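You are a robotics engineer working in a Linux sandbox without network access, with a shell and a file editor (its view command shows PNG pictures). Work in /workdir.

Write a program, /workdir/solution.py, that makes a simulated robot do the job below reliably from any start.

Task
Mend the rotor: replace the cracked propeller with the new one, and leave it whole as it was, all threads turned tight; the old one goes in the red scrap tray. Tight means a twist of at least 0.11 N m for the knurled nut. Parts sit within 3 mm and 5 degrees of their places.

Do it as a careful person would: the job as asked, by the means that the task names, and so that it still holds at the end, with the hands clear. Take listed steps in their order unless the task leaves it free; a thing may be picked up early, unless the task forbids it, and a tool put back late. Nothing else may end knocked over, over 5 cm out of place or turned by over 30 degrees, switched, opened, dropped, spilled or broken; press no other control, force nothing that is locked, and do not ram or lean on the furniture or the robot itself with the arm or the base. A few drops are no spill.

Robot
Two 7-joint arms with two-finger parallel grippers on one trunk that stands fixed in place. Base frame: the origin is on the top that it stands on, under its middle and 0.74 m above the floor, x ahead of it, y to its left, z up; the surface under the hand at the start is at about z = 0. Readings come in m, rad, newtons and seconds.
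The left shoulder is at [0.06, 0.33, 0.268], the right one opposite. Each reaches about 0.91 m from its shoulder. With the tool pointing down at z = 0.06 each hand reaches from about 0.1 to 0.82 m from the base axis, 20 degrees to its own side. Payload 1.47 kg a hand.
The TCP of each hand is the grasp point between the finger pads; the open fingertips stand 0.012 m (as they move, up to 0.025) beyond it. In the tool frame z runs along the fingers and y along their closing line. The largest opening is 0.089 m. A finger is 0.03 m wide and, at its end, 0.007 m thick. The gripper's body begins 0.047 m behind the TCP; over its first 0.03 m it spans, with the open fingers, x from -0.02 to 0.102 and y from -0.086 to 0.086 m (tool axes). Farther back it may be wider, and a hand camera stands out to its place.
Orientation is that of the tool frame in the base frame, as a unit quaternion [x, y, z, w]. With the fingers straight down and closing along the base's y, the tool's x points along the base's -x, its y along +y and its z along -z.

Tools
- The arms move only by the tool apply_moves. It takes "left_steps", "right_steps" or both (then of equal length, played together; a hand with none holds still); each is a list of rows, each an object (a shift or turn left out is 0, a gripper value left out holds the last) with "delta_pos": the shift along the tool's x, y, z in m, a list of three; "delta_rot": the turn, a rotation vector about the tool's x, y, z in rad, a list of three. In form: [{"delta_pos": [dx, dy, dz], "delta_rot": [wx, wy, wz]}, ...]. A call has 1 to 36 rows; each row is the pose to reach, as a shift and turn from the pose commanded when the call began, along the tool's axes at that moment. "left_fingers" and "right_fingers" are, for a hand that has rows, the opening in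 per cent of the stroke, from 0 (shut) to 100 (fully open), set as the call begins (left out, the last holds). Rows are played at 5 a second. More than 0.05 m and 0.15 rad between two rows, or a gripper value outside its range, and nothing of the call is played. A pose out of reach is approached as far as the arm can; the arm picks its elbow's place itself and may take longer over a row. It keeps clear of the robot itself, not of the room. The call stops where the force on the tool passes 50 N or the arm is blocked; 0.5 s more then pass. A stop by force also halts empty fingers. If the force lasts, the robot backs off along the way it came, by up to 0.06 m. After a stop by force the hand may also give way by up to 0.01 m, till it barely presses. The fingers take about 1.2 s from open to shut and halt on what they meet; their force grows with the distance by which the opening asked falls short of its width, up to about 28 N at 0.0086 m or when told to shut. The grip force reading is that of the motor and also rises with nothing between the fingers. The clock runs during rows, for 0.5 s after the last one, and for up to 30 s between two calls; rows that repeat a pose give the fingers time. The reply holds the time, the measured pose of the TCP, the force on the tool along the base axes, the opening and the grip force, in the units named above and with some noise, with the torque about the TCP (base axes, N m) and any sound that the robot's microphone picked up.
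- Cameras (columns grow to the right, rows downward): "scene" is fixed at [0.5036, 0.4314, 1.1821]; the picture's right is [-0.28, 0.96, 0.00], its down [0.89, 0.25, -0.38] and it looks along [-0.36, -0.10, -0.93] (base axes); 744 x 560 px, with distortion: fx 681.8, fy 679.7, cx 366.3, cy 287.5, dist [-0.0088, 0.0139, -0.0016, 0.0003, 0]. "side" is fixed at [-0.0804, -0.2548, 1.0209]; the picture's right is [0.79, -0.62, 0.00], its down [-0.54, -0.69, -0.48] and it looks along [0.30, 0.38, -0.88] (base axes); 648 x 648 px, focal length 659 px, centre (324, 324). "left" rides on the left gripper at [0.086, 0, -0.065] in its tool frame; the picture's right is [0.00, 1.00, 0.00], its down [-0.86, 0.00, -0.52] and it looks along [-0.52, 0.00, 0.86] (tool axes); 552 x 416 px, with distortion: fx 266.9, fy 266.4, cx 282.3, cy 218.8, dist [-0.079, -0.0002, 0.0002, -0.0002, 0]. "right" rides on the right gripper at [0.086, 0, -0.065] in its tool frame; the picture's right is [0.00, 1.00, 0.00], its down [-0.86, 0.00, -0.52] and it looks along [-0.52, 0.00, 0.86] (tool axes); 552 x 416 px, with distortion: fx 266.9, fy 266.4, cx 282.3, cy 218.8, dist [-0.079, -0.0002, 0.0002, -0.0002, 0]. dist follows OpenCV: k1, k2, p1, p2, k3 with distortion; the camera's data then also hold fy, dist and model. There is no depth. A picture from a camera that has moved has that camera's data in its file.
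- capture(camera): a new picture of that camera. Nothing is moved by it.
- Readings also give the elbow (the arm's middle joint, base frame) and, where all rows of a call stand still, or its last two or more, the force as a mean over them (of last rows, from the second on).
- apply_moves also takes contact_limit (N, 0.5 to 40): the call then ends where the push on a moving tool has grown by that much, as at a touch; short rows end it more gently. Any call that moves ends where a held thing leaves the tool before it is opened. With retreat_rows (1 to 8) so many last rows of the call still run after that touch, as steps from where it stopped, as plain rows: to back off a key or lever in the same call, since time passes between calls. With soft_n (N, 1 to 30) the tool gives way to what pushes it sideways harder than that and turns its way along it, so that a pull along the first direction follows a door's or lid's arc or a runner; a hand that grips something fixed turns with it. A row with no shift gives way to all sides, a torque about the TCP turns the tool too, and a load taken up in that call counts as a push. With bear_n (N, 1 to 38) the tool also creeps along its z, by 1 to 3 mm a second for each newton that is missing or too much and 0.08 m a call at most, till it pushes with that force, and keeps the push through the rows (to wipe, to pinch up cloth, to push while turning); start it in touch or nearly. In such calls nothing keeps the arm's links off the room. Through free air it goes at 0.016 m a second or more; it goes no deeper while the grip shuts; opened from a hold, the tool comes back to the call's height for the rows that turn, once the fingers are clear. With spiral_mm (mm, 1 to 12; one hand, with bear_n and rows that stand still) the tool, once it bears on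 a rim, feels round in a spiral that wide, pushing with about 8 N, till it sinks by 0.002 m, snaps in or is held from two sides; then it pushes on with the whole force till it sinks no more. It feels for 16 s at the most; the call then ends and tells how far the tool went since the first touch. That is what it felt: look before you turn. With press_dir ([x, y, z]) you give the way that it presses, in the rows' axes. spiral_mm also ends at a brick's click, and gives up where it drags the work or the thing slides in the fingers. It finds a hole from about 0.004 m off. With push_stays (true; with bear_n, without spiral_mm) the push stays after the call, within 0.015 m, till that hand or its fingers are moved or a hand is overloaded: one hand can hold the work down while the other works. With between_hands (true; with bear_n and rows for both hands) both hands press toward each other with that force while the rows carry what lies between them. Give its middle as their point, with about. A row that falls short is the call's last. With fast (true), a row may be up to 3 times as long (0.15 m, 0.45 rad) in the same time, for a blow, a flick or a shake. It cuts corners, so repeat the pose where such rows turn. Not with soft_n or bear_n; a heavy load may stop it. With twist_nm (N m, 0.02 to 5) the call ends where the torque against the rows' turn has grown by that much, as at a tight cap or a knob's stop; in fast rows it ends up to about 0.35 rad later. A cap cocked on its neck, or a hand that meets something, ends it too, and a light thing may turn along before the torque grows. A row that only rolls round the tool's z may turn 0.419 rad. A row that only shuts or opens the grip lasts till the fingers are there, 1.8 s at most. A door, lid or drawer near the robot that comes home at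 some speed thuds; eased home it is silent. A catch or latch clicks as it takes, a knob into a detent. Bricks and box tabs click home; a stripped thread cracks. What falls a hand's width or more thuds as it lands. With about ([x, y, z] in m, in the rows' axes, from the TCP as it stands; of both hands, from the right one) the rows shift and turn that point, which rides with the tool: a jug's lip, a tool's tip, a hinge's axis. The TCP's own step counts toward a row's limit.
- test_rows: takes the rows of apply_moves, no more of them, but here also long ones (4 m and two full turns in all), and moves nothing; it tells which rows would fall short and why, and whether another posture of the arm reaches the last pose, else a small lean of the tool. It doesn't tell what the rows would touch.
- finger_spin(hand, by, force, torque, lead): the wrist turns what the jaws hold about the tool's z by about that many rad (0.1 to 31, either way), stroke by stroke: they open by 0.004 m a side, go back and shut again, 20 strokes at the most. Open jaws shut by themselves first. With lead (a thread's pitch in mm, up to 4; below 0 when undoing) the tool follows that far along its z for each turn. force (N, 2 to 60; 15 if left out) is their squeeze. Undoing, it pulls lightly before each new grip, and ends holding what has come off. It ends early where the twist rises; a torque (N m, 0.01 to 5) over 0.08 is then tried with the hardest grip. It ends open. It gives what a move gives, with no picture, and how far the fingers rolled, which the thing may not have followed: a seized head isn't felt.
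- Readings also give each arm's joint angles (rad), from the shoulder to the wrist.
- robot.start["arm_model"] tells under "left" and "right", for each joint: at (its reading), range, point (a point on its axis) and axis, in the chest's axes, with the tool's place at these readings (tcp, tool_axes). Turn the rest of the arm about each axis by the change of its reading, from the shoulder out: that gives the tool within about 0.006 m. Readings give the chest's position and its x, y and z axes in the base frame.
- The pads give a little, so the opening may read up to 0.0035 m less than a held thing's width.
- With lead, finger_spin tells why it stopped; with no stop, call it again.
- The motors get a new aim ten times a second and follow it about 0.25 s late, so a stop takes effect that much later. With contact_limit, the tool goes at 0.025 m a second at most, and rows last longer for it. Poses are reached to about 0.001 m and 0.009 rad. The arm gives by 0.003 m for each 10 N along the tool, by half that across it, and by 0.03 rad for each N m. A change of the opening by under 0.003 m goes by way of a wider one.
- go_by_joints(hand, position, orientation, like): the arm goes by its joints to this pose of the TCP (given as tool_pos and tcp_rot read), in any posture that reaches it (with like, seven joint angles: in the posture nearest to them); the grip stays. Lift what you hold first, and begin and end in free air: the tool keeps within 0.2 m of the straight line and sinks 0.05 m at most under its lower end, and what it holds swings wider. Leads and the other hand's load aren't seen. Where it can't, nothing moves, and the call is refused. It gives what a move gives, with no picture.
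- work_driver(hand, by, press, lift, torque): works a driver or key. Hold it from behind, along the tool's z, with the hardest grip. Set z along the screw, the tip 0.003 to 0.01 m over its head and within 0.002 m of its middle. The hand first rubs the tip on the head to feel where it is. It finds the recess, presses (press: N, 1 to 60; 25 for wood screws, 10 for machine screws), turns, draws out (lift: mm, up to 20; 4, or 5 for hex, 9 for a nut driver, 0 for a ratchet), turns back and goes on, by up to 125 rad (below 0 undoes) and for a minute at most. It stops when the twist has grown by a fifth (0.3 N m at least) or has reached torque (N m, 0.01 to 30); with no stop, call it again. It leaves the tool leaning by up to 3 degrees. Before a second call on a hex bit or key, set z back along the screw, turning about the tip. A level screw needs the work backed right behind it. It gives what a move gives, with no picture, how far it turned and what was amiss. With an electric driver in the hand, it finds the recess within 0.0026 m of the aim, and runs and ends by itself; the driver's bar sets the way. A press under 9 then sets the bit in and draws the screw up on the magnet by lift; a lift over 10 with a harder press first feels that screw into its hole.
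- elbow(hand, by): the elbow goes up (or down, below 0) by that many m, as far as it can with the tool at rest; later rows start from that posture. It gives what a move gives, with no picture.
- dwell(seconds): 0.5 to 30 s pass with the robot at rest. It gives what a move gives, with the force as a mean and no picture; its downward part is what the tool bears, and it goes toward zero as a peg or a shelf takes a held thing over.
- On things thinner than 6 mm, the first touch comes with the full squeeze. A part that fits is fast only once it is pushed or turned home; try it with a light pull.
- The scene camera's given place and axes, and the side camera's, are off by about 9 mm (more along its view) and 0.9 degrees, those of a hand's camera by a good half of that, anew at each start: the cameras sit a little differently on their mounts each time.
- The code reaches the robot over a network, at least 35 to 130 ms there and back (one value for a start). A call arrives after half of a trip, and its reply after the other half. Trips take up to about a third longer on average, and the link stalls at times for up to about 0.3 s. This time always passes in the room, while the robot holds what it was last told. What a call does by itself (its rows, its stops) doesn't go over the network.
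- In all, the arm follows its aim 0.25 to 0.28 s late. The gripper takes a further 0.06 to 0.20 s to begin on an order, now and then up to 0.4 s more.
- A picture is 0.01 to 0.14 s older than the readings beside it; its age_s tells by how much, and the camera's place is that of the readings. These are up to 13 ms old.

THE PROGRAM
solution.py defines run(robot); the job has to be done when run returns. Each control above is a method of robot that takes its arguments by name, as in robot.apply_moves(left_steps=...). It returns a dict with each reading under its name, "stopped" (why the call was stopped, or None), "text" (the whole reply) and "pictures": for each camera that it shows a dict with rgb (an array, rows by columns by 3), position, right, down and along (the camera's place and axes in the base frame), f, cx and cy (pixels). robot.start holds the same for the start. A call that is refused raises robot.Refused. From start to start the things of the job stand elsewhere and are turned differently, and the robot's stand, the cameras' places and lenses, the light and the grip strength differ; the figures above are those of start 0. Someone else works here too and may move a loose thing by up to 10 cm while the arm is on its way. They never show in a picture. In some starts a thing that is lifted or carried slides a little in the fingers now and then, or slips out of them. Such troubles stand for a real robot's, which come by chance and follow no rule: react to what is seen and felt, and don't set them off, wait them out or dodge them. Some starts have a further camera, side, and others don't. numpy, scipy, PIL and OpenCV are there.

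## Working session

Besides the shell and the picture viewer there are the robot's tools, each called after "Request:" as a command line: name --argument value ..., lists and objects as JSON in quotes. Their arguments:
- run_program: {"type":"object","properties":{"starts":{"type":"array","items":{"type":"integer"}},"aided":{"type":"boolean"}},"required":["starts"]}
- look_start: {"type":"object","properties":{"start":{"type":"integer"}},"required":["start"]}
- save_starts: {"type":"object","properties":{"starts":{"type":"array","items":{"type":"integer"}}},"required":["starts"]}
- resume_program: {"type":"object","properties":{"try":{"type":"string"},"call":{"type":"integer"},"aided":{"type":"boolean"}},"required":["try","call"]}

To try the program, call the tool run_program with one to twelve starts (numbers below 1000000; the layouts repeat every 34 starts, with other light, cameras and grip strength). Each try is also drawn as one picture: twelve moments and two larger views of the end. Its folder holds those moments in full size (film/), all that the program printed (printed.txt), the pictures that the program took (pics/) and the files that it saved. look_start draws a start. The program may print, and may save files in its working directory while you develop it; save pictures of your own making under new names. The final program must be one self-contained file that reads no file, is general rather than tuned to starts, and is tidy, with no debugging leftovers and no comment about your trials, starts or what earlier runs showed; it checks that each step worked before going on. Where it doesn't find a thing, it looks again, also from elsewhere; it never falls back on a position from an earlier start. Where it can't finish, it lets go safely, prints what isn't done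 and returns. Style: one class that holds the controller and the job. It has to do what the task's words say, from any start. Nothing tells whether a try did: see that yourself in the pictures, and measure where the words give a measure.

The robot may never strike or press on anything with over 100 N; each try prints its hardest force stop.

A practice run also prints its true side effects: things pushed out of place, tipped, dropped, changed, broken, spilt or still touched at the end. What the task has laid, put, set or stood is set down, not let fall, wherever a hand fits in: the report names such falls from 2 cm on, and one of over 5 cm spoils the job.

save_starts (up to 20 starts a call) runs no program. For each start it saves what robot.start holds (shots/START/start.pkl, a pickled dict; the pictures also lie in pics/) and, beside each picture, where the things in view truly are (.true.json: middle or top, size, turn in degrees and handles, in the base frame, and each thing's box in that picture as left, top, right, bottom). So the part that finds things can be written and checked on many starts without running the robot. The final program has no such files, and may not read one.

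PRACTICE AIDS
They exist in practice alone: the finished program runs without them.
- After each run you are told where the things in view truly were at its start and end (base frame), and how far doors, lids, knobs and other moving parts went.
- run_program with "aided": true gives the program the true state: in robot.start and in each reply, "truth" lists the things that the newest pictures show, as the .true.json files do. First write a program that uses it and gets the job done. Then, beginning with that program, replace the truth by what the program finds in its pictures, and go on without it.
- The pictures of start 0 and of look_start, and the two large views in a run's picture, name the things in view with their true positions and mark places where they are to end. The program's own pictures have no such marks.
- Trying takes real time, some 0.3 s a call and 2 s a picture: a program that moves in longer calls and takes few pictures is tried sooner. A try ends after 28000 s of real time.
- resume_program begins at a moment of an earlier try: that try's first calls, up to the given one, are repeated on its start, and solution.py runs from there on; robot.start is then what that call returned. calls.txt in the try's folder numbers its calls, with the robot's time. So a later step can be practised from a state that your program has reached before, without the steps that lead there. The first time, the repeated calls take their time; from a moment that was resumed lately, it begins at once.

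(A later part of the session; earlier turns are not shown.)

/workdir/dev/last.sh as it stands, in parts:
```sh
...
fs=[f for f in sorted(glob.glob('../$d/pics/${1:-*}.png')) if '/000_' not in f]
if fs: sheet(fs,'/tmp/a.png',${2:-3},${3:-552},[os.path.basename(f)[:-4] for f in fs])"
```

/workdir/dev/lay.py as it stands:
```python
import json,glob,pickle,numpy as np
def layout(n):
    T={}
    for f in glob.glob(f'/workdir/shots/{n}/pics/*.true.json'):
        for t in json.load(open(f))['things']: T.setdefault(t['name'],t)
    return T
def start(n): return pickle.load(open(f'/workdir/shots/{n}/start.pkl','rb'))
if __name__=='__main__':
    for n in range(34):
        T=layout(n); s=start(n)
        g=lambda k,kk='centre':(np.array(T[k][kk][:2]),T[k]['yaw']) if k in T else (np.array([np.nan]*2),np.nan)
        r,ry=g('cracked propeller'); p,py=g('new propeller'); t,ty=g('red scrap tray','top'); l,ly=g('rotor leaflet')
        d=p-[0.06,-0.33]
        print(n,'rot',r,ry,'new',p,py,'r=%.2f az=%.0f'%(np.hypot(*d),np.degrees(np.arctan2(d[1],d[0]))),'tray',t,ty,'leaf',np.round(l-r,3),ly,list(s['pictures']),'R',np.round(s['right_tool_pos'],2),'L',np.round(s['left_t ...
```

Request:
run_program --starts '[1,2,3,4,5,8,11,12,13,14,16]' --aided true

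```text
start 1: the program ran to its end; ended at 33 s after 24 calls; force stops 0; side effects: none; picture: runs/032_start1/film.png
truly, at the start (base frame, m): new propeller middle [0.172, -0.106, 0.007], turned -67.0 degrees; clamp plate middle [0.245, 0.3, 0.059], turned -90.0 degrees; spinner middle [0.245, 0.3, 0.091], turned -90.0 degrees; cracked propeller middle [0.245, 0.3, 0.049], turned -90.0 degrees; red scrap tray top [0.173, 0.689, 0.004], turned -71.0 degrees; rotor leaflet middle [0.496, 0.386, 0.133], turned -80.0 degrees
truly, at the end (base frame, m): new propeller middle [0.172, -0.106, 0.007], turned -67.0 degrees; spinner middle [0.245, 0.3, 0.091], turned -90.0 degrees; cracked propeller middle [0.245, 0.3, 0.049], turned -90.0 degrees; red scrap tray top [0.173, 0.689, 0.004], turned -71.0 degrees; rotor leaflet middle [0.496, 0.386, 0.133], turned -80.0 degrees; scrap tray middle [0.173, 0.689, 0.015], turned -71.0 degrees

start 2: the program ran to its end; ended at 33 s after 24 calls; force stops 0; side effects: none; picture: runs/032_start2/film.png
truly, at the start (base frame, m): new propeller middle [0.307, -0.076, 0.007], turned -96.0 degrees; clamp plate middle [0.245, 0.3, 0.059], turned -90.0 degrees; spinner middle [0.245, 0.3, 0.091], turned -90.0 degrees; cracked propeller middle [0.245, 0.3, 0.049], turned -90.0 degrees; red scrap tray top [0.284, 0.694, 0.004], turned -76.0 degrees; rotor leaflet middle [0.528, 0.219, 0.133], turned -82.0 degrees; scrap tray middle [0.284, 0.694, 0.015], turned -76.0 degrees
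truly, at the end (base frame, m): new propeller middle [0.307, -0.076, 0.007], turned -96.0 degrees; spinner middle [0.245, 0.3, 0.091], turned -90.0 degrees; cracked propeller middle [0.245, 0.3, 0.049], turned -90.0 degrees; red scrap tray top [0.284, 0.694, 0.004], turned -76.0 degrees; rotor leaflet middle [0.528, 0.219, 0.133], turned -82.0 degrees; scrap tray middle [0.284, 0.694, 0.015], turned -76.0 degrees

start 3: the program ran to its end; ended at 34 s after 24 calls; force stops 0; side effects: none; picture: runs/032_start3/film.png
truly, at the start (base frame, m): new propeller middle [0.273, -0.001, 0.007], turned -111.0 degrees; spinner middle [0.245, 0.25, 0.091], turned -90.0 degrees; cracked propeller middle [0.245, 0.25, 0.049], turned -90.0 degrees; red scrap tray top [0.146, 0.59, 0.004], turned -88.0 degrees; rotor leaflet middle [0.568, 0.166, 0.133], turned -102.0 degrees; scrap tray middle [0.146, 0.59, 0.015], turned -88.0 degrees
truly, at the end (base frame, m): new propeller middle [0.273, -0.001, 0.007], turned -111.0 degrees; spinner middle [0.245, 0.25, 0.091], turned -90.0 degrees; cracked propeller middle [0.245, 0.25, 0.049], turned -90.0 degrees; red scrap tray top [0.146, 0.59, 0.004], turned -88.0 degrees; rotor leaflet middle [0.568, 0.166, 0.133], turned -102.0 degrees; scrap tray middle [0.146, 0.59, 0.015], turned -88.0 degrees

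start 4: the program ran to its end; ended at 34 s after 24 calls; force stops 0; side effects: none; picture: runs/032_start4/film.png
truly, at the start (base frame, m): new propeller middle [0.258, -0.077, 0.007], turned 128.0 degrees; spinner middle [0.245, 0.3, 0.091], turned -90.0 degrees; cracked propeller middle [0.245, 0.3, 0.049], turned -90.0 degrees; red scrap tray top [0.157, 0.689, 0.004], turned -99.0 degrees; rotor leaflet middle [0.502, 0.335, 0.133], turned -103.0 degrees
truly, at the end (base frame, m): new propeller middle [0.258, -0.077, 0.007], turned 128.0 degrees; spinner middle [0.245, 0.3, 0.091], turned -90.0 degrees; cracked propeller middle [0.245, 0.3, 0.049], turned -90.0 degrees; red scrap tray top [0.157, 0.689, 0.004], turned -99.0 degrees; rotor leaflet middle [0.502, 0.335, 0.133], turned -103.0 degrees; scrap tray middle [0.157, 0.689, 0.015], turned -99.0 degrees

start 5: the program ran to its end; ended at 34 s after 24 calls; force stops 0; side effects: none; picture: runs/032_start5/film.png
truly, at the start (base frame, m): new propeller middle [0.211, -0.042, 0.007], turned 35.0 degrees; spinner middle [0.245, 0.3, 0.091], turned -90.0 degrees; cracked propeller middle [0.245, 0.3, 0.049], turned -90.0 degrees; red scrap tray top [0.264, 0.691, 0.004], turned -98.0 degrees; rotor leaflet middle [0.501, 0.362, 0.133], turned -91.0 degrees; scrap tray middle [0.264, 0.691, 0.015], turned -98.0 degrees
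truly, at the end (base frame, m): new propeller middle [0.211, -0.042, 0.007], turned 35.0 degrees; spinner middle [0.245, 0.3, 0.091], turned -90.0 degrees; cracked propeller middle [0.245, 0.3, 0.049], turned -90.0 degrees; red scrap tray top [0.264, 0.691, 0.004], turned -98.0 degrees; rotor leaflet middle [0.501, 0.362, 0.133], turned -91.0 degrees; scrap tray middle [0.264, 0.691, 0.015], turned -98.0 degrees

start 8: the program ran to its end; ended at 34 s after 24 calls; force stops 0; side effects: none; picture: runs/032_start8/film.png
truly, at the start (base frame, m): new propeller middle [0.243, -0.012, 0.007], turned -175.0 degrees; clamp plate middle [0.245, 0.3, 0.059], turned -90.0 degrees; spinner middle [0.245, 0.3, 0.091], turned -90.0 degrees; cracked propeller middle [0.245, 0.3, 0.049], turned -90.0 degrees; red scrap tray top [0.281, 0.692, 0.004], turned -103.0 degrees; rotor leaflet middle [0.552, 0.308, 0.133], turned -79.0 degrees
truly, at the end (base frame, m): new propeller middle [0.243, -0.012, 0.007], turned -175.0 degrees; spinner middle [0.245, 0.3, 0.091], turned -90.0 degrees; cracked propeller middle [0.245, 0.3, 0.049], turned -90.0 degrees; red scrap tray top [0.281, 0.692, 0.004], turned -103.0 degrees; rotor leaflet middle [0.552, 0.308, 0.133], turned -79.0 degrees; scrap tray middle [0.281, 0.692, 0.015], turned -103.0 degrees

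start 11: the program ran to its end; ended at 34 s after 24 calls; force stops 0; side effects: none; picture: runs/032_start11/film.png
truly, at the start (base frame, m): new propeller middle [0.333, -0.148, 0.007], turned -95.0 degrees; spinner middle [0.245, 0.3, 0.091], turned -90.0 degrees; cracked propeller middle [0.245, 0.3, 0.049], turned -90.0 degrees; red scrap tray top [0.268, 0.69, 0.004], turned -83.0 degrees; rotor leaflet middle [0.507, 0.27, 0.133], turned -84.0 degrees
truly, at the end (base frame, m): new propeller middle [0.333, -0.148, 0.007], turned -95.0 degrees; spinner middle [0.245, 0.3, 0.091], turned -90.0 degrees; cracked propeller middle [0.245, 0.3, 0.049], turned -90.0 degrees; red scrap tray top [0.268, 0.69, 0.004], turned -83.0 degrees; rotor leaflet middle [0.507, 0.27, 0.133], turned -84.0 degrees; scrap tray middle [0.268, 0.69, 0.015], turned -83.0 degrees

start 12: the program ran to its end; ended at 36 s after 24 calls; force stops 0; side effects: none; picture: runs/032_start12/film.png
truly, at the start (base frame, m): new propeller middle [0.266, -0.057, 0.007], turned 60.0 degrees; spinner middle [0.245, 0.2, 0.091], turned -90.0 degrees; cracked propeller middle [0.245, 0.2, 0.049], turned -90.0 degrees; red scrap tray top [0.178, 0.613, 0.004], turned -111.0 degrees; rotor leaflet middle [0.515, 0.229, 0.133], turned -80.0 degrees; scrap tray middle [0.178, 0.613, 0.015], turned -111.0 degrees
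truly, at the end (base frame, m): new propeller middle [0.266, -0.057, 0.007], turned 60.0 degrees; spinner middle [0.245, 0.2, 0.091], turned -90.0 degrees; cracked propeller middle [0.245, 0.2, 0.049], turned -90.0 degrees; red scrap tray top [0.178, 0.613, 0.004], turned -111.0 degrees; rotor leaflet middle [0.515, 0.229, 0.133], turned -80.0 degrees; scrap tray middle [0.178, 0.613, 0.015], turned -111.0 degrees

start 13: the program ran to its end; ended at 34 s after 24 calls; force stops 0; side effects: none; picture: runs/032_start13/film.png
truly, at the start (base frame, m): new propeller middle [0.23, 0.022, 0.007], turned -11.0 degrees; spinner middle [0.245, 0.25, 0.091], turned -90.0 degrees; cracked propeller middle [0.245, 0.25, 0.049], turned -90.0 degrees; red scrap tray top [0.3, 0.634, 0.004], turned -82.0 degrees; rotor leaflet middle [0.566, 0.187, 0.133], turned -90.0 degrees; scrap tray middle [0.3, 0.634, 0.015], turned -82.0 degrees
truly, at the end (base frame, m): new propeller middle [0.23, 0.022, 0.007], turned -11.0 degrees; spinner middle [0.245, 0.25, 0.091], turned -90.0 degrees; cracked propeller middle [0.245, 0.25, 0.049], turned -90.0 degrees; red scrap tray top [0.3, 0.634, 0.004], turned -82.0 degrees; rotor leaflet middle [0.566, 0.187, 0.133], turned -90.0 degrees; scrap tray middle [0.3, 0.634, 0.015], turned -82.0 degrees

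start 14: the program ran to its end; ended at 33 s after 24 calls; force stops 0; side effects: none; picture: runs/032_start14/film.png
truly, at the start (base frame, m): new propeller middle [0.339, -0.09, 0.007], turned 79.0 degrees; spinner middle [0.245, 0.25, 0.091], turned -90.0 degrees; cracked propeller middle [0.245, 0.25, 0.049], turned -90.0 degrees; red scrap tray top [0.159, 0.664, 0.004], turned -79.0 degrees; rotor leaflet middle [0.572, 0.224, 0.133], turned -102.0 degrees
truly, at the end (base frame, m): new propeller middle [0.339, -0.09, 0.007], turned 79.0 degrees; spinner middle [0.245, 0.25, 0.091], turned -90.0 degrees; cracked propeller middle [0.245, 0.25, 0.049], turned -90.0 degrees; red scrap tray top [0.159, 0.664, 0.004], turned -79.0 degrees; rotor leaflet middle [0.572, 0.224, 0.133], turned -102.0 degrees; scrap tray middle [0.159, 0.664, 0.015], turned -79.0 degrees

start 16: the program ran to its end; ended at 35 s after 24 calls; force stops 0; side effects: none; picture: runs/032_start16/film.png
truly, at the start (base frame, m): new propeller middle [0.284, -0.175, 0.007], turned 132.0 degrees; spinner middle [0.245, 0.3, 0.091], turned -90.0 degrees; cracked propeller middle [0.245, 0.3, 0.049], turned -90.0 degrees; red scrap tray top [0.173, 0.722, 0.004], turned -85.0 degrees; rotor leaflet middle [0.526, 0.28, 0.133], turned -89.0 degrees
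truly, at the end (base frame, m): new propeller middle [0.284, -0.175, 0.007], turned 132.0 degrees; spinner middle [0.245, 0.3, 0.091], turned -90.0 degrees; cracked propeller middle [0.245, 0.3, 0.049], turned -90.0 degrees; red scrap tray top [0.173, 0.722, 0.004], turned -85.0 degrees; rotor leaflet middle [0.526, 0.28, 0.133], turned -89.0 degrees; scrap tray middle [0.173, 0.722, 0.015], turned -85.0 degrees
```

Request:
run_program --starts '[17,18,19,20,21,22,24,25,28,31,32]' --aided true

```text
start 17: the program ran to its end; ended at 35 s after 24 calls; force stops 0; side effects: none; picture: runs/033_start17/film.png
truly, at the start (base frame, m): new propeller middle [0.211, -0.016, 0.007], turned -98.0 degrees; clamp plate middle [0.195, 0.25, 0.059], turned -90.0 degrees; spinner middle [0.195, 0.25, 0.091], turned -90.0 degrees; cracked propeller middle [0.195, 0.25, 0.049], turned -90.0 degrees; red scrap tray top [0.247, 0.674, 0.004], turned -93.0 degrees; rotor leaflet middle [0.529, 0.326, 0.133], turned -79.0 degrees; scrap tray middle [0.247, 0.674, 0.015], turned -93.0 degrees
truly, at the end (base frame, m): new propeller middle [0.211, -0.016, 0.007], turned -98.0 degrees; clamp plate middle [0.195, 0.25, 0.059], turned -90.0 degrees; spinner middle [0.195, 0.25, 0.091], turned -90.0 degrees; cracked propeller middle [0.195, 0.25, 0.049], turned -90.0 degrees; red scrap tray top [0.247, 0.674, 0.004], turned -93.0 degrees; rotor leaflet middle [0.529, 0.326, 0.133], turned -79.0 degrees; scrap tray middle [0.247, 0.674, 0.015], turned -93.0 degrees

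start 18: the program ran to its end; ended at 35 s after 24 calls; force stops 0; side effects: none; picture: runs/033_start18/film.png
truly, at the start (base frame, m): new propeller middle [0.254, -0.045, 0.007], turned -175.0 degrees; spinner middle [0.195, 0.25, 0.091], turned -90.0 degrees; cracked propeller middle [0.195, 0.25, 0.049], turned -90.0 degrees; red scrap tray top [0.276, 0.665, 0.004], turned -72.0 degrees; rotor leaflet middle [0.52, 0.219, 0.133], turned -85.0 degrees; scrap tray middle [0.276, 0.665, 0.015], turned -72.0 degrees
truly, at the end (base frame, m): new propeller middle [0.254, -0.045, 0.007], turned -175.0 degrees; spinner middle [0.195, 0.25, 0.091], turned -90.0 degrees; cracked propeller middle [0.195, 0.25, 0.049], turned -90.0 degrees; red scrap tray top [0.276, 0.665, 0.004], turned -72.0 degrees; rotor leaflet middle [0.52, 0.219, 0.133], turned -85.0 degrees; scrap tray middle [0.276, 0.665, 0.015], turned -72.0 degrees

start 19: the program ran to its end; ended at 34 s after 24 calls; force stops 0; side effects: none; picture: runs/033_start19/film.png
truly, at the start (base frame, m): new propeller middle [0.251, 0.155, 0.007], turned -32.0 degrees; clamp plate middle [0.245, 0.3, 0.059], turned -90.0 degrees; spinner middle [0.245, 0.3, 0.091], turned -90.0 degrees; cracked propeller middle [0.245, 0.3, 0.049], turned -90.0 degrees; red scrap tray top [0.261, 0.738, 0.004], turned -71.0 degrees; rotor leaflet middle [0.57, 0.397, 0.133], turned -87.0 degrees; scrap tray middle [0.261, 0.738, 0.015], turned -71.0 degrees
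truly, at the end (base frame, m): new propeller middle [0.251, 0.155, 0.007], turned -32.0 degrees; clamp plate middle [0.245, 0.3, 0.059], turned -90.0 degrees; spinner middle [0.245, 0.3, 0.091], turned -90.0 degrees; cracked propeller middle [0.245, 0.3, 0.049], turned -90.0 degrees; red scrap tray top [0.261, 0.738, 0.004], turned -71.0 degrees; rotor leaflet middle [0.57, 0.397, 0.133], turned -87.0 degrees; scrap tray middle [0.261, 0.738, 0.015], turned -71.0 degrees

start 20: the program ran to its end; ended at 34 s after 24 calls; force stops 0; side effects: none; picture: runs/033_start20/film.png
truly, at the start (base frame, m): new propeller middle [0.196, -0.049, 0.007], turned -129.0 degrees; spinner middle [0.195, 0.25, 0.091], turned -90.0 degrees; cracked propeller middle [0.195, 0.25, 0.049], turned -90.0 degrees; red scrap tray top [0.133, 0.654, 0.004], turned -101.0 degrees; rotor leaflet middle [0.509, 0.347, 0.133], turned -99.0 degrees
truly, at the end (base frame, m): new propeller middle [0.196, -0.049, 0.007], turned -129.0 degrees; spinner middle [0.195, 0.25, 0.091], turned -90.0 degrees; cracked propeller middle [0.195, 0.25, 0.049], turned -90.0 degrees; red scrap tray top [0.133, 0.654, 0.004], turned -101.0 degrees; rotor leaflet middle [0.509, 0.347, 0.133], turned -99.0 degrees; scrap tray middle [0.133, 0.654, 0.015], turned -101.0 degrees

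start 21: the program ran to its end; ended at 33 s after 24 calls; force stops 0; side effects: none; picture: runs/033_start21/film.png
truly, at the start (base frame, m): new propeller middle [0.246, -0.031, 0.007], turned -178.0 degrees; clamp plate middle [0.195, 0.3, 0.059], turned -90.0 degrees; spinner middle [0.195, 0.3, 0.091], turned -90.0 degrees; cracked propeller middle [0.195, 0.3, 0.049], turned -90.0 degrees; red scrap tray top [0.176, 0.712, 0.004], turned -93.0 degrees; scrap tray middle [0.176, 0.712, 0.015], turned -93.0 degrees; rotor leaflet middle [0.472, 0.341, 0.133], turned -89.0 degrees
truly, at the end (base frame, m): new propeller middle [0.246, -0.031, 0.007], turned -178.0 degrees; clamp plate middle [0.195, 0.3, 0.059], turned -90.0 degrees; spinner middle [0.195, 0.3, 0.091], turned -90.0 degrees; cracked propeller middle [0.195, 0.3, 0.049], turned -90.0 degrees; red scrap tray top [0.176, 0.712, 0.004], turned -93.0 degrees; rotor leaflet middle [0.472, 0.341, 0.133], turned -89.0 degrees; scrap tray middle [0.176, 0.712, 0.015], turned -93.0 degrees

start 22: the program ran to its end; ended at 33 s after 24 calls; force stops 0; side effects: none; picture: runs/033_start22/film.png
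truly, at the start (base frame, m): new propeller middle [0.189, 0.003, 0.007], turned 111.0 degrees; spinner middle [0.245, 0.3, 0.091], turned -90.0 degrees; cracked propeller middle [0.245, 0.3, 0.049], turned -90.0 degrees; red scrap tray top [0.234, 0.733, 0.004], turned -91.0 degrees; rotor leaflet middle [0.509, 0.311, 0.133], turned -91.0 degrees; scrap tray middle [0.234, 0.733, 0.015], turned -91.0 degrees
truly, at the end (base frame, m): new propeller middle [0.189, 0.003, 0.007], turned 111.0 degrees; spinner middle [0.245, 0.3, 0.091], turned -90.0 degrees; cracked propeller middle [0.245, 0.3, 0.049], turned -90.0 degrees; red scrap tray top [0.234, 0.733, 0.004], turned -91.0 degrees; rotor leaflet middle [0.509, 0.311, 0.133], turned -91.0 degrees; scrap tray middle [0.234, 0.733, 0.015], turned -91.0 degrees

start 24: the program ran to its end; ended at 33 s after 24 calls; force stops 0; side effects: none; picture: runs/033_start24/film.png
truly, at the start (base frame, m): new propeller middle [0.186, 0.016, 0.007], turned -49.0 degrees; spinner middle [0.245, 0.3, 0.091], turned -90.0 degrees; cracked propeller middle [0.245, 0.3, 0.049], turned -90.0 degrees; red scrap tray top [0.221, 0.693, 0.004], turned -108.0 degrees; rotor leaflet middle [0.532, 0.386, 0.133], turned -88.0 degrees; scrap tray middle [0.221, 0.693, 0.015], turned -108.0 degrees
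truly, at the end (base frame, m): new propeller middle [0.186, 0.016, 0.007], turned -49.0 degrees; spinner middle [0.245, 0.3, 0.091], turned -90.0 degrees; cracked propeller middle [0.245, 0.3, 0.049], turned -90.0 degrees; red scrap tray top [0.221, 0.693, 0.004], turned -108.0 degrees; rotor leaflet middle [0.532, 0.386, 0.133], turned -88.0 degrees; scrap tray middle [0.221, 0.693, 0.015], turned -108.0 degrees

start 25: the program ran to its end; ended at 32 s after 24 calls; force stops 0; side effects: none; picture: runs/033_start25/film.png
truly, at the start (base frame, m): new propeller middle [0.228, 0.038, 0.007], turned -136.0 degrees; clamp plate middle [0.195, 0.25, 0.059], turned -90.0 degrees; spinner middle [0.195, 0.25, 0.091], turned -90.0 degrees; cracked propeller middle [0.195, 0.25, 0.049], turned -90.0 degrees; red scrap tray top [0.122, 0.675, 0.004], turned -74.0 degrees; rotor leaflet middle [0.529, 0.221, 0.133], turned -98.0 degrees
truly, at the end (base frame, m): new propeller middle [0.228, 0.038, 0.007], turned -136.0 degrees; spinner middle [0.195, 0.25, 0.091], turned -90.0 degrees; cracked propeller middle [0.195, 0.25, 0.049], turned -90.0 degrees; red scrap tray top [0.122, 0.675, 0.004], turned -74.0 degrees; rotor leaflet middle [0.529, 0.221, 0.133], turned -98.0 degrees

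start 28: the program ran to its end; ended at 33 s after 24 calls; force stops 0; side effects: none; picture: runs/033_start28/film.png
truly, at the start (base frame, m): new propeller middle [0.23, -0.142, 0.007], turned 49.0 degrees; spinner middle [0.195, 0.25, 0.091], turned -90.0 degrees; cracked propeller middle [0.195, 0.25, 0.049], turned -90.0 degrees; red scrap tray top [0.147, 0.643, 0.004], turned -87.0 degrees; rotor leaflet middle [0.533, 0.303, 0.133], turned -76.0 degrees; scrap tray middle [0.147, 0.643, 0.015], turned -87.0 degrees
truly, at the end (base frame, m): new propeller middle [0.23, -0.142, 0.007], turned 49.0 degrees; spinner middle [0.195, 0.25, 0.091], turned -90.0 degrees; cracked propeller middle [0.195, 0.25, 0.049], turned -90.0 degrees; red scrap tray top [0.147, 0.643, 0.004], turned -87.0 degrees; rotor leaflet middle [0.533, 0.303, 0.133], turned -76.0 degrees; scrap tray middle [0.147, 0.643, 0.015], turned -87.0 degrees

start 31: the program ran to its end; ended at 35 s after 24 calls; force stops 0; side effects: none; picture: runs/033_start31/film.png
truly, at the start (base frame, m): new propeller middle [0.175, 0.025, 0.007], turned -81.0 degrees; clamp plate middle [0.195, 0.25, 0.059], turned -90.0 degrees; spinner middle [0.195, 0.25, 0.091], turned -90.0 degrees; cracked propeller middle [0.195, 0.25, 0.049], turned -90.0 degrees; red scrap tray top [0.13, 0.662, 0.004], turned -93.0 degrees; rotor leaflet middle [0.514, 0.322, 0.133], turned -76.0 degrees; scrap tray middle [0.13, 0.662, 0.015], turned -93.0 degrees
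truly, at the end (base frame, m): new propeller middle [0.175, 0.025, 0.007], turned -81.0 degrees; clamp plate middle [0.195, 0.25, 0.059], turned -90.0 degrees; spinner middle [0.195, 0.25, 0.091], turned -90.0 degrees; cracked propeller middle [0.195, 0.25, 0.049], turned -90.0 degrees; red scrap tray top [0.13, 0.662, 0.004], turned -93.0 degrees; rotor leaflet middle [0.514, 0.322, 0.133], turned -76.0 degrees; scrap tray middle [0.13, 0.662, 0.015], turned -93.0 degrees

start 32: the program ran to its end; ended at 33 s after 24 calls; force stops 0; side effects: none; picture: runs/033_start32/film.png
truly, at the start (base frame, m): new propeller middle [0.148, 0.012, 0.007], turned -73.0 degrees; spinner middle [0.245, 0.3, 0.091], turned -90.0 degrees; cracked propeller middle [0.245, 0.3, 0.049], turned -90.0 degrees; red scrap tray top [0.283, 0.73, 0.004], turned -100.0 degrees; rotor leaflet middle [0.538, 0.317, 0.133], turned -105.0 degrees
truly, at the end (base frame, m): new propeller middle [0.148, 0.012, 0.007], turned -73.0 degrees; spinner middle [0.245, 0.3, 0.091], turned -90.0 degrees; cracked propeller middle [0.245, 0.3, 0.049], turned -90.0 degrees; red scrap tray top [0.283, 0.73, 0.004], turned -100.0 degrees; rotor leaflet middle [0.538, 0.317, 0.133], turned -105.0 degrees; scrap tray middle [0.283, 0.73, 0.015], turned -100.0 degrees
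```

```bash
cd /workdir; cat > dev/data.py <<'EOF'
import json,glob,os,cv2,numpy as np
from lay import layout,start
def load(f):
    p=json.load(open(f[:-4]+'.json')); p['rgb']=cv2.imread(f)[...,::-1].copy(); p['file']=f; return p
def survey(n):
    d=glob.glob(f'/workdir/runs/03[123]_start{n}')[0]
    return [load(f) for f in sorted(glob.glob(d+'/pics/*.png'))]
EOF
cat > /tmp/c1.py <<'EOF'
import sys; sys.path.insert(0,'/workdir/dev')
from data import *
import matplotlib; matplotlib.use('Agg'); import matplotlib.pyplot as plt
fig,ax=plt.subplots(4,6,figsize=(20,12)); ax=ax.ravel(); k=0
for n in (0,1,6,9,10,15,23,27,29,33,7,30):
    P=survey(n)
    for p in (P[4],P[7]):
        L=np.log(cv2.GaussianBlur(p['rgb'].astype(np.float32),(0,0),1)+4)
        a=(L[...,2]-L[...,0]).ravel(); b=(L[...,1]-(L[...,0]+L[...,2])/2).ravel()
        ax[k].hist2d(a,b,bins=120,range=[[-2.5,1.5],[-1,1]],norm=matplotlib.colors.LogNorm()); ax[k].set_title(f"{n} {p['file'][-13:]}"); ax[k].grid(); k+=1
plt.tight_layout(); plt.savefig('/tmp/a.png',dpi=90)
EOF
python3 /tmp/c1.py 2>&1 | tail -3; python3 - <<'EOF'
import sys; sys.path.insert(0,'/workdir/dev')
from data import *
for n in range(0,34,3):
    P=survey(n); print(n,[(p['file'][-9:-4],p['rgb'].shape[:2],p['f'],p.get('dist',[0])[0],p.get('model')) for p in P[:4]])
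EOF
```

```text
    import matplotlib; matplotlib.use('Agg'); import matplotlib.pyplot as plt
    ^^^^^^^^^^^^^^^^^
ModuleNotFoundError: No module named 'matplotlib'
0 [('_left', (416, 552), 266.9, -0.079, 'radial'), ('right', (416, 552), 266.9, -0.079, 'radial'), ('scene', (560, 744), 681.8, -0.0088, 'radial'), ('_side', (648, 648), 658.8, 0, None)]
3 [('_left', (416, 552), 266.9, -0.079, 'radial'), ('right', (416, 552), 266.9, -0.079, 'radial'), ('scene', (560, 744), 754.5, -0.0088, 'radial'), ('_side', (648, 648), 620.3, 0, None)]
6 [('_left', (416, 552), 266.9, -0.079, 'radial'), ('right', (416, 552), 266.9, -0.079, 'radial'), ('scene', (560, 744), 648.2, -0.0088, 'radial'), ('_side', (648, 648), 658.5, 0, None)]
9 [('_left', (416, 552), 266.9, -0.079, 'radial'), ('right', (416, 552), 266.9, -0.079, 'radial'), ('scene', (560, 744), 543.1, -0.0088, 'radial'), ('_side', (648, 648), 838.5, 0, None)]
12 [('_left', (416, 552), 266.9, -0.079, 'radial'), ('right', (416, 552), 266.9, -0.079, 'radial'), ('scene', (560, 744), 725.9, -0.0088, 'radial'), ('_side', (648, 648), 641.4, 0, None)]
15 [('_left', (416, 552), 266.9, -0.079, 'radial'), ('right', (416, 552), 266.9, -0.079, 'radial'), ('scene', (560, 744), 580.7, -0.0088, 'radial'), ('_side', (648, 648), 602.9, 0, None)]
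18 [('_left', (416, 552), 266.9, -0.079, 'radial'), ('right', (416, 552), 266.9, -0.079, 'radial'), ('scene', (560, 744), 754.5, -0.0088, 'radial'), ('_side', (648, 648), 748.9, 0, None)]
21 [('_left', (416, 552), 266.9, -0.079, 'radial'), ('right', (416, 552), 266.9, -0.079, 'radial'), ('scene', (560, 744), 649.1, -0.0088, 'radial'), ('_side', (648, 648), 717.7, 0, None)]
24 [('_left', (416, 552), 266.9, -0.079, 'radial'), ('right', (416, 552), 266.9, -0.079, 'radial'), ('scene', (560, 744), 674.5, -0.0088, 'radial'), ('_side', (648, 648), 559.7, 0, None)]
27 [('_left', (416, 552), 266.9, -0.079, 'radial'), ('right', (416, 552), 266.9, -0.079, 'radial'), ('scene', (560, 744), 754.5, -0.0088, 'radial'), ('_side', (648, 648), 674.3, 0, None)]
30 [('_left', (416, 552), 266.9, -0.079, 'radial'), ('right', (416, 552), 266.9, -0.079, 'radial'), ('scene', (560, 744), 619.5, -0.0088, 'radial'), ('_side', (648, 648), 565.9, 0, None)]
33 [('_left', (416, 552), 266.9, -0.079, 'radial'), ('right', (416, 552), 266.9, -0.079, 'radial'), ('scene', (560, 744), 711.2, -0.0088, 'radial'), ('_side', (648, 648), 626.4, 0, None)]
```

```bash
cd /workdir; ls; ls dev; ls runs | tail -40; cat dev/s1.py
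```

```text
dev
pics
runs
shots
solution.py
start0
base.py
data.py
e1.py
e10.py
e11.py
e12.py
e13.py
e14.py
e15.py
e16.py
e17.py
e18.py
e19.py
e2.py
e20.py
e21.py
e22.py
e23.py
e3.py
e4.py
e5.py
e6.py
e7.py
e8.py
e9.py
last.sh
lay.py
s1.py
sheet.py
025_start1
026_start1
027_start1
028_start1
029_start1
030_start1
031_start0
031_start10
031_start15
031_start23
031_start26
031_start27
031_start29
031_start30
031_start33
031_start6
031_start7
031_start9
032_start1
032_start11
032_start12
032_start13
032_start14
032_start16
032_start2
032_start3
032_start4
032_start5
032_start8
033_start17
033_start18
033_start19
033_start20
033_start21
033_start22
033_start24
033_start25
033_start28
033_start31
033_start32
import numpy as np, cv2
from scipy.spatial.transform import Rotation
np.set_printoptions(precision=4,suppress=True,linewidth=200)
def unit(a): return np.array([np.cos(a),np.sin(a)])
def bearing(v): return float(np.arctan2(v[1],v[0]))
def wrap(a,period=2*np.pi): return (a+period/2)%period-period/2
def upright(psi,tilt=0.0):
    c,s=np.cos(psi),np.sin(psi)
    return np.array([[c,s,0],[s,-c,0],[0,0,-1.]])@Rotation.from_rotvec([0,tilt,0]).as_matrix()
class M:
    def __init__(s,robot):
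        s.robot=robot; s.state=robot.start
        s.base={h:np.array(robot.start['arm_model'][h]['point'][0][:2]) for h in('left','right')}
        s.aim={h:s.pose(h) for h in s.base}
    def pose(s,h): return np.array(s.state[h+'_tool_pos']),Rotation.from_quat(s.state[h+'_tcp_rot']).as_matrix()
    def az(s,h,p): return bearing(np.asarray(p)[:2]-s.base[h])
    def heading(s,h):
        p,R=s.pose(h); q7=s.state[h+'_joint angles'][6]
        guess=s.az(h,p)+(q7 if h=='left' else -q7)
        return guess+wrap(bearing(R[:,0])-guess)
    def call(s,name,**kw):
        r=getattr(s.robot,name)(**kw)
        if 'left_tool_pos' in r: s.state=r
        h=kw.get('hand') or ('left' if 'left_steps' in kw else 'right')
        ex=[l[:200] for l in r['text'].split('\n') if not l.startswith(('left_','right_','chest','t:','left joints','right joints'))]
        if ex: print(name,h,r.get('t'),ex)
        return r
    def move(s,h,p,psi=None,tilt=0,fingers=None,hold=2):
        p0,R0=s.aim[h]; a0=s.heading(h); a0+=wrap(bearing(R0[:,0])-a0)
        psi=a0 if psi is None else psi; p=np.array(p,float)
        n=int(np.ceil(max(1,np.linalg.norm(p-p0)/0.04,abs(psi-a0)/0.14)))
        poses=[(p0+(p-p0)*k/n,upright(a0+(psi-a0)*k/n,tilt)) for k in range(1,n+1)]
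        poses+=[poses[-1]]*hold
        for i in range(0,len(poses),20):
            p0,R0=s.aim[h]
            rows=[{'delta_pos':(R0.T@(a-p0)).tolist(),'delta_rot':Rotation.from_matrix(R0.T@b).as_rotvec().tolist()} for a,b in poses[i:i+20]]
            kw={h+'_steps':rows}
            if fingers is not None: kw[h+'_fingers']=fingers
            r=s.call('apply_moves',**kw); s.aim[h]=poses[i:i+20][-1]
            if r['stopped'] or 'out of reach' in r['text']: s.aim[h]=s.pose(h); return
    def fk(s,h,q):
        m=s.robot.start['arm_model'][h]; R=np.eye(3); t=np.zeros(3)
        for a,at,pt,ax in zip(q,m['at'],m['point'],m['axis']):
            p=R@pt+t; Q=Rotation.from_rotvec(R@ax*(a-at)).as_matrix(); R=Q@R; t=Q@(t-p)+p
        return R@m['tcp']+t+s.robot.start['chest position'],R@np.array(m['tool_axes']).T
    def joints(s,h,q):
        p,R=s.fk(h,q)
        s.call('go_by_joints',hand=h,position=p.tolist(),orientation=Rotation.from_matrix(R).as_quat().tolist(),like=list(q)); s.aim[h]=(p,R)
    def cap(s,c): return s.robot.capture(camera=c)
def run(robot):
    s=M(robot)
    T={t['name']:t for t in robot.start['truth']}
    sp=T.get('spinner') or T['cracked propeller']; c=np.array(sp['centre'][:2]); front=np.radians(sp['yaw']+90)
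    p=s.pose('left')[0]
    if np.linalg.norm(c-s.base['left'])<0.35:
        s.move('left',[p[0],p[1],0.42],hold=0)
        s.joints('left',[0.5,-0.6,-1.6,1.5,0,1.3,0])
    else:
        s.move('left',[p[0],p[1],0.42],hold=0)
        s.move('left',[*(s.base['left']+0.24*unit(-0.6)),0.58],psi=-0.6-1.5)
    s.cap('scene')
    h='right'; p=s.pose(h)[0]; p[2]=max(p[2],0.33); az=s.az(h,p); sg=np.sign(s.heading(h)-az)
    for k in (2.35,0.8,-0.8,-2.35):
        s.move(h,p,az+sg*k); s.cap(h)
    s.cap('scene')
    s.move(h,p,front,fingers=60)
    s.move(h,[*c,0.3],front); s.cap(h)
    for d,z in((-1.1,0.17),(0,0.22),(1.1,0.17),(0,0.16)):
        s.move(h,[*c,z],front+d); s.cap(h)
    s.cap('scene')
```

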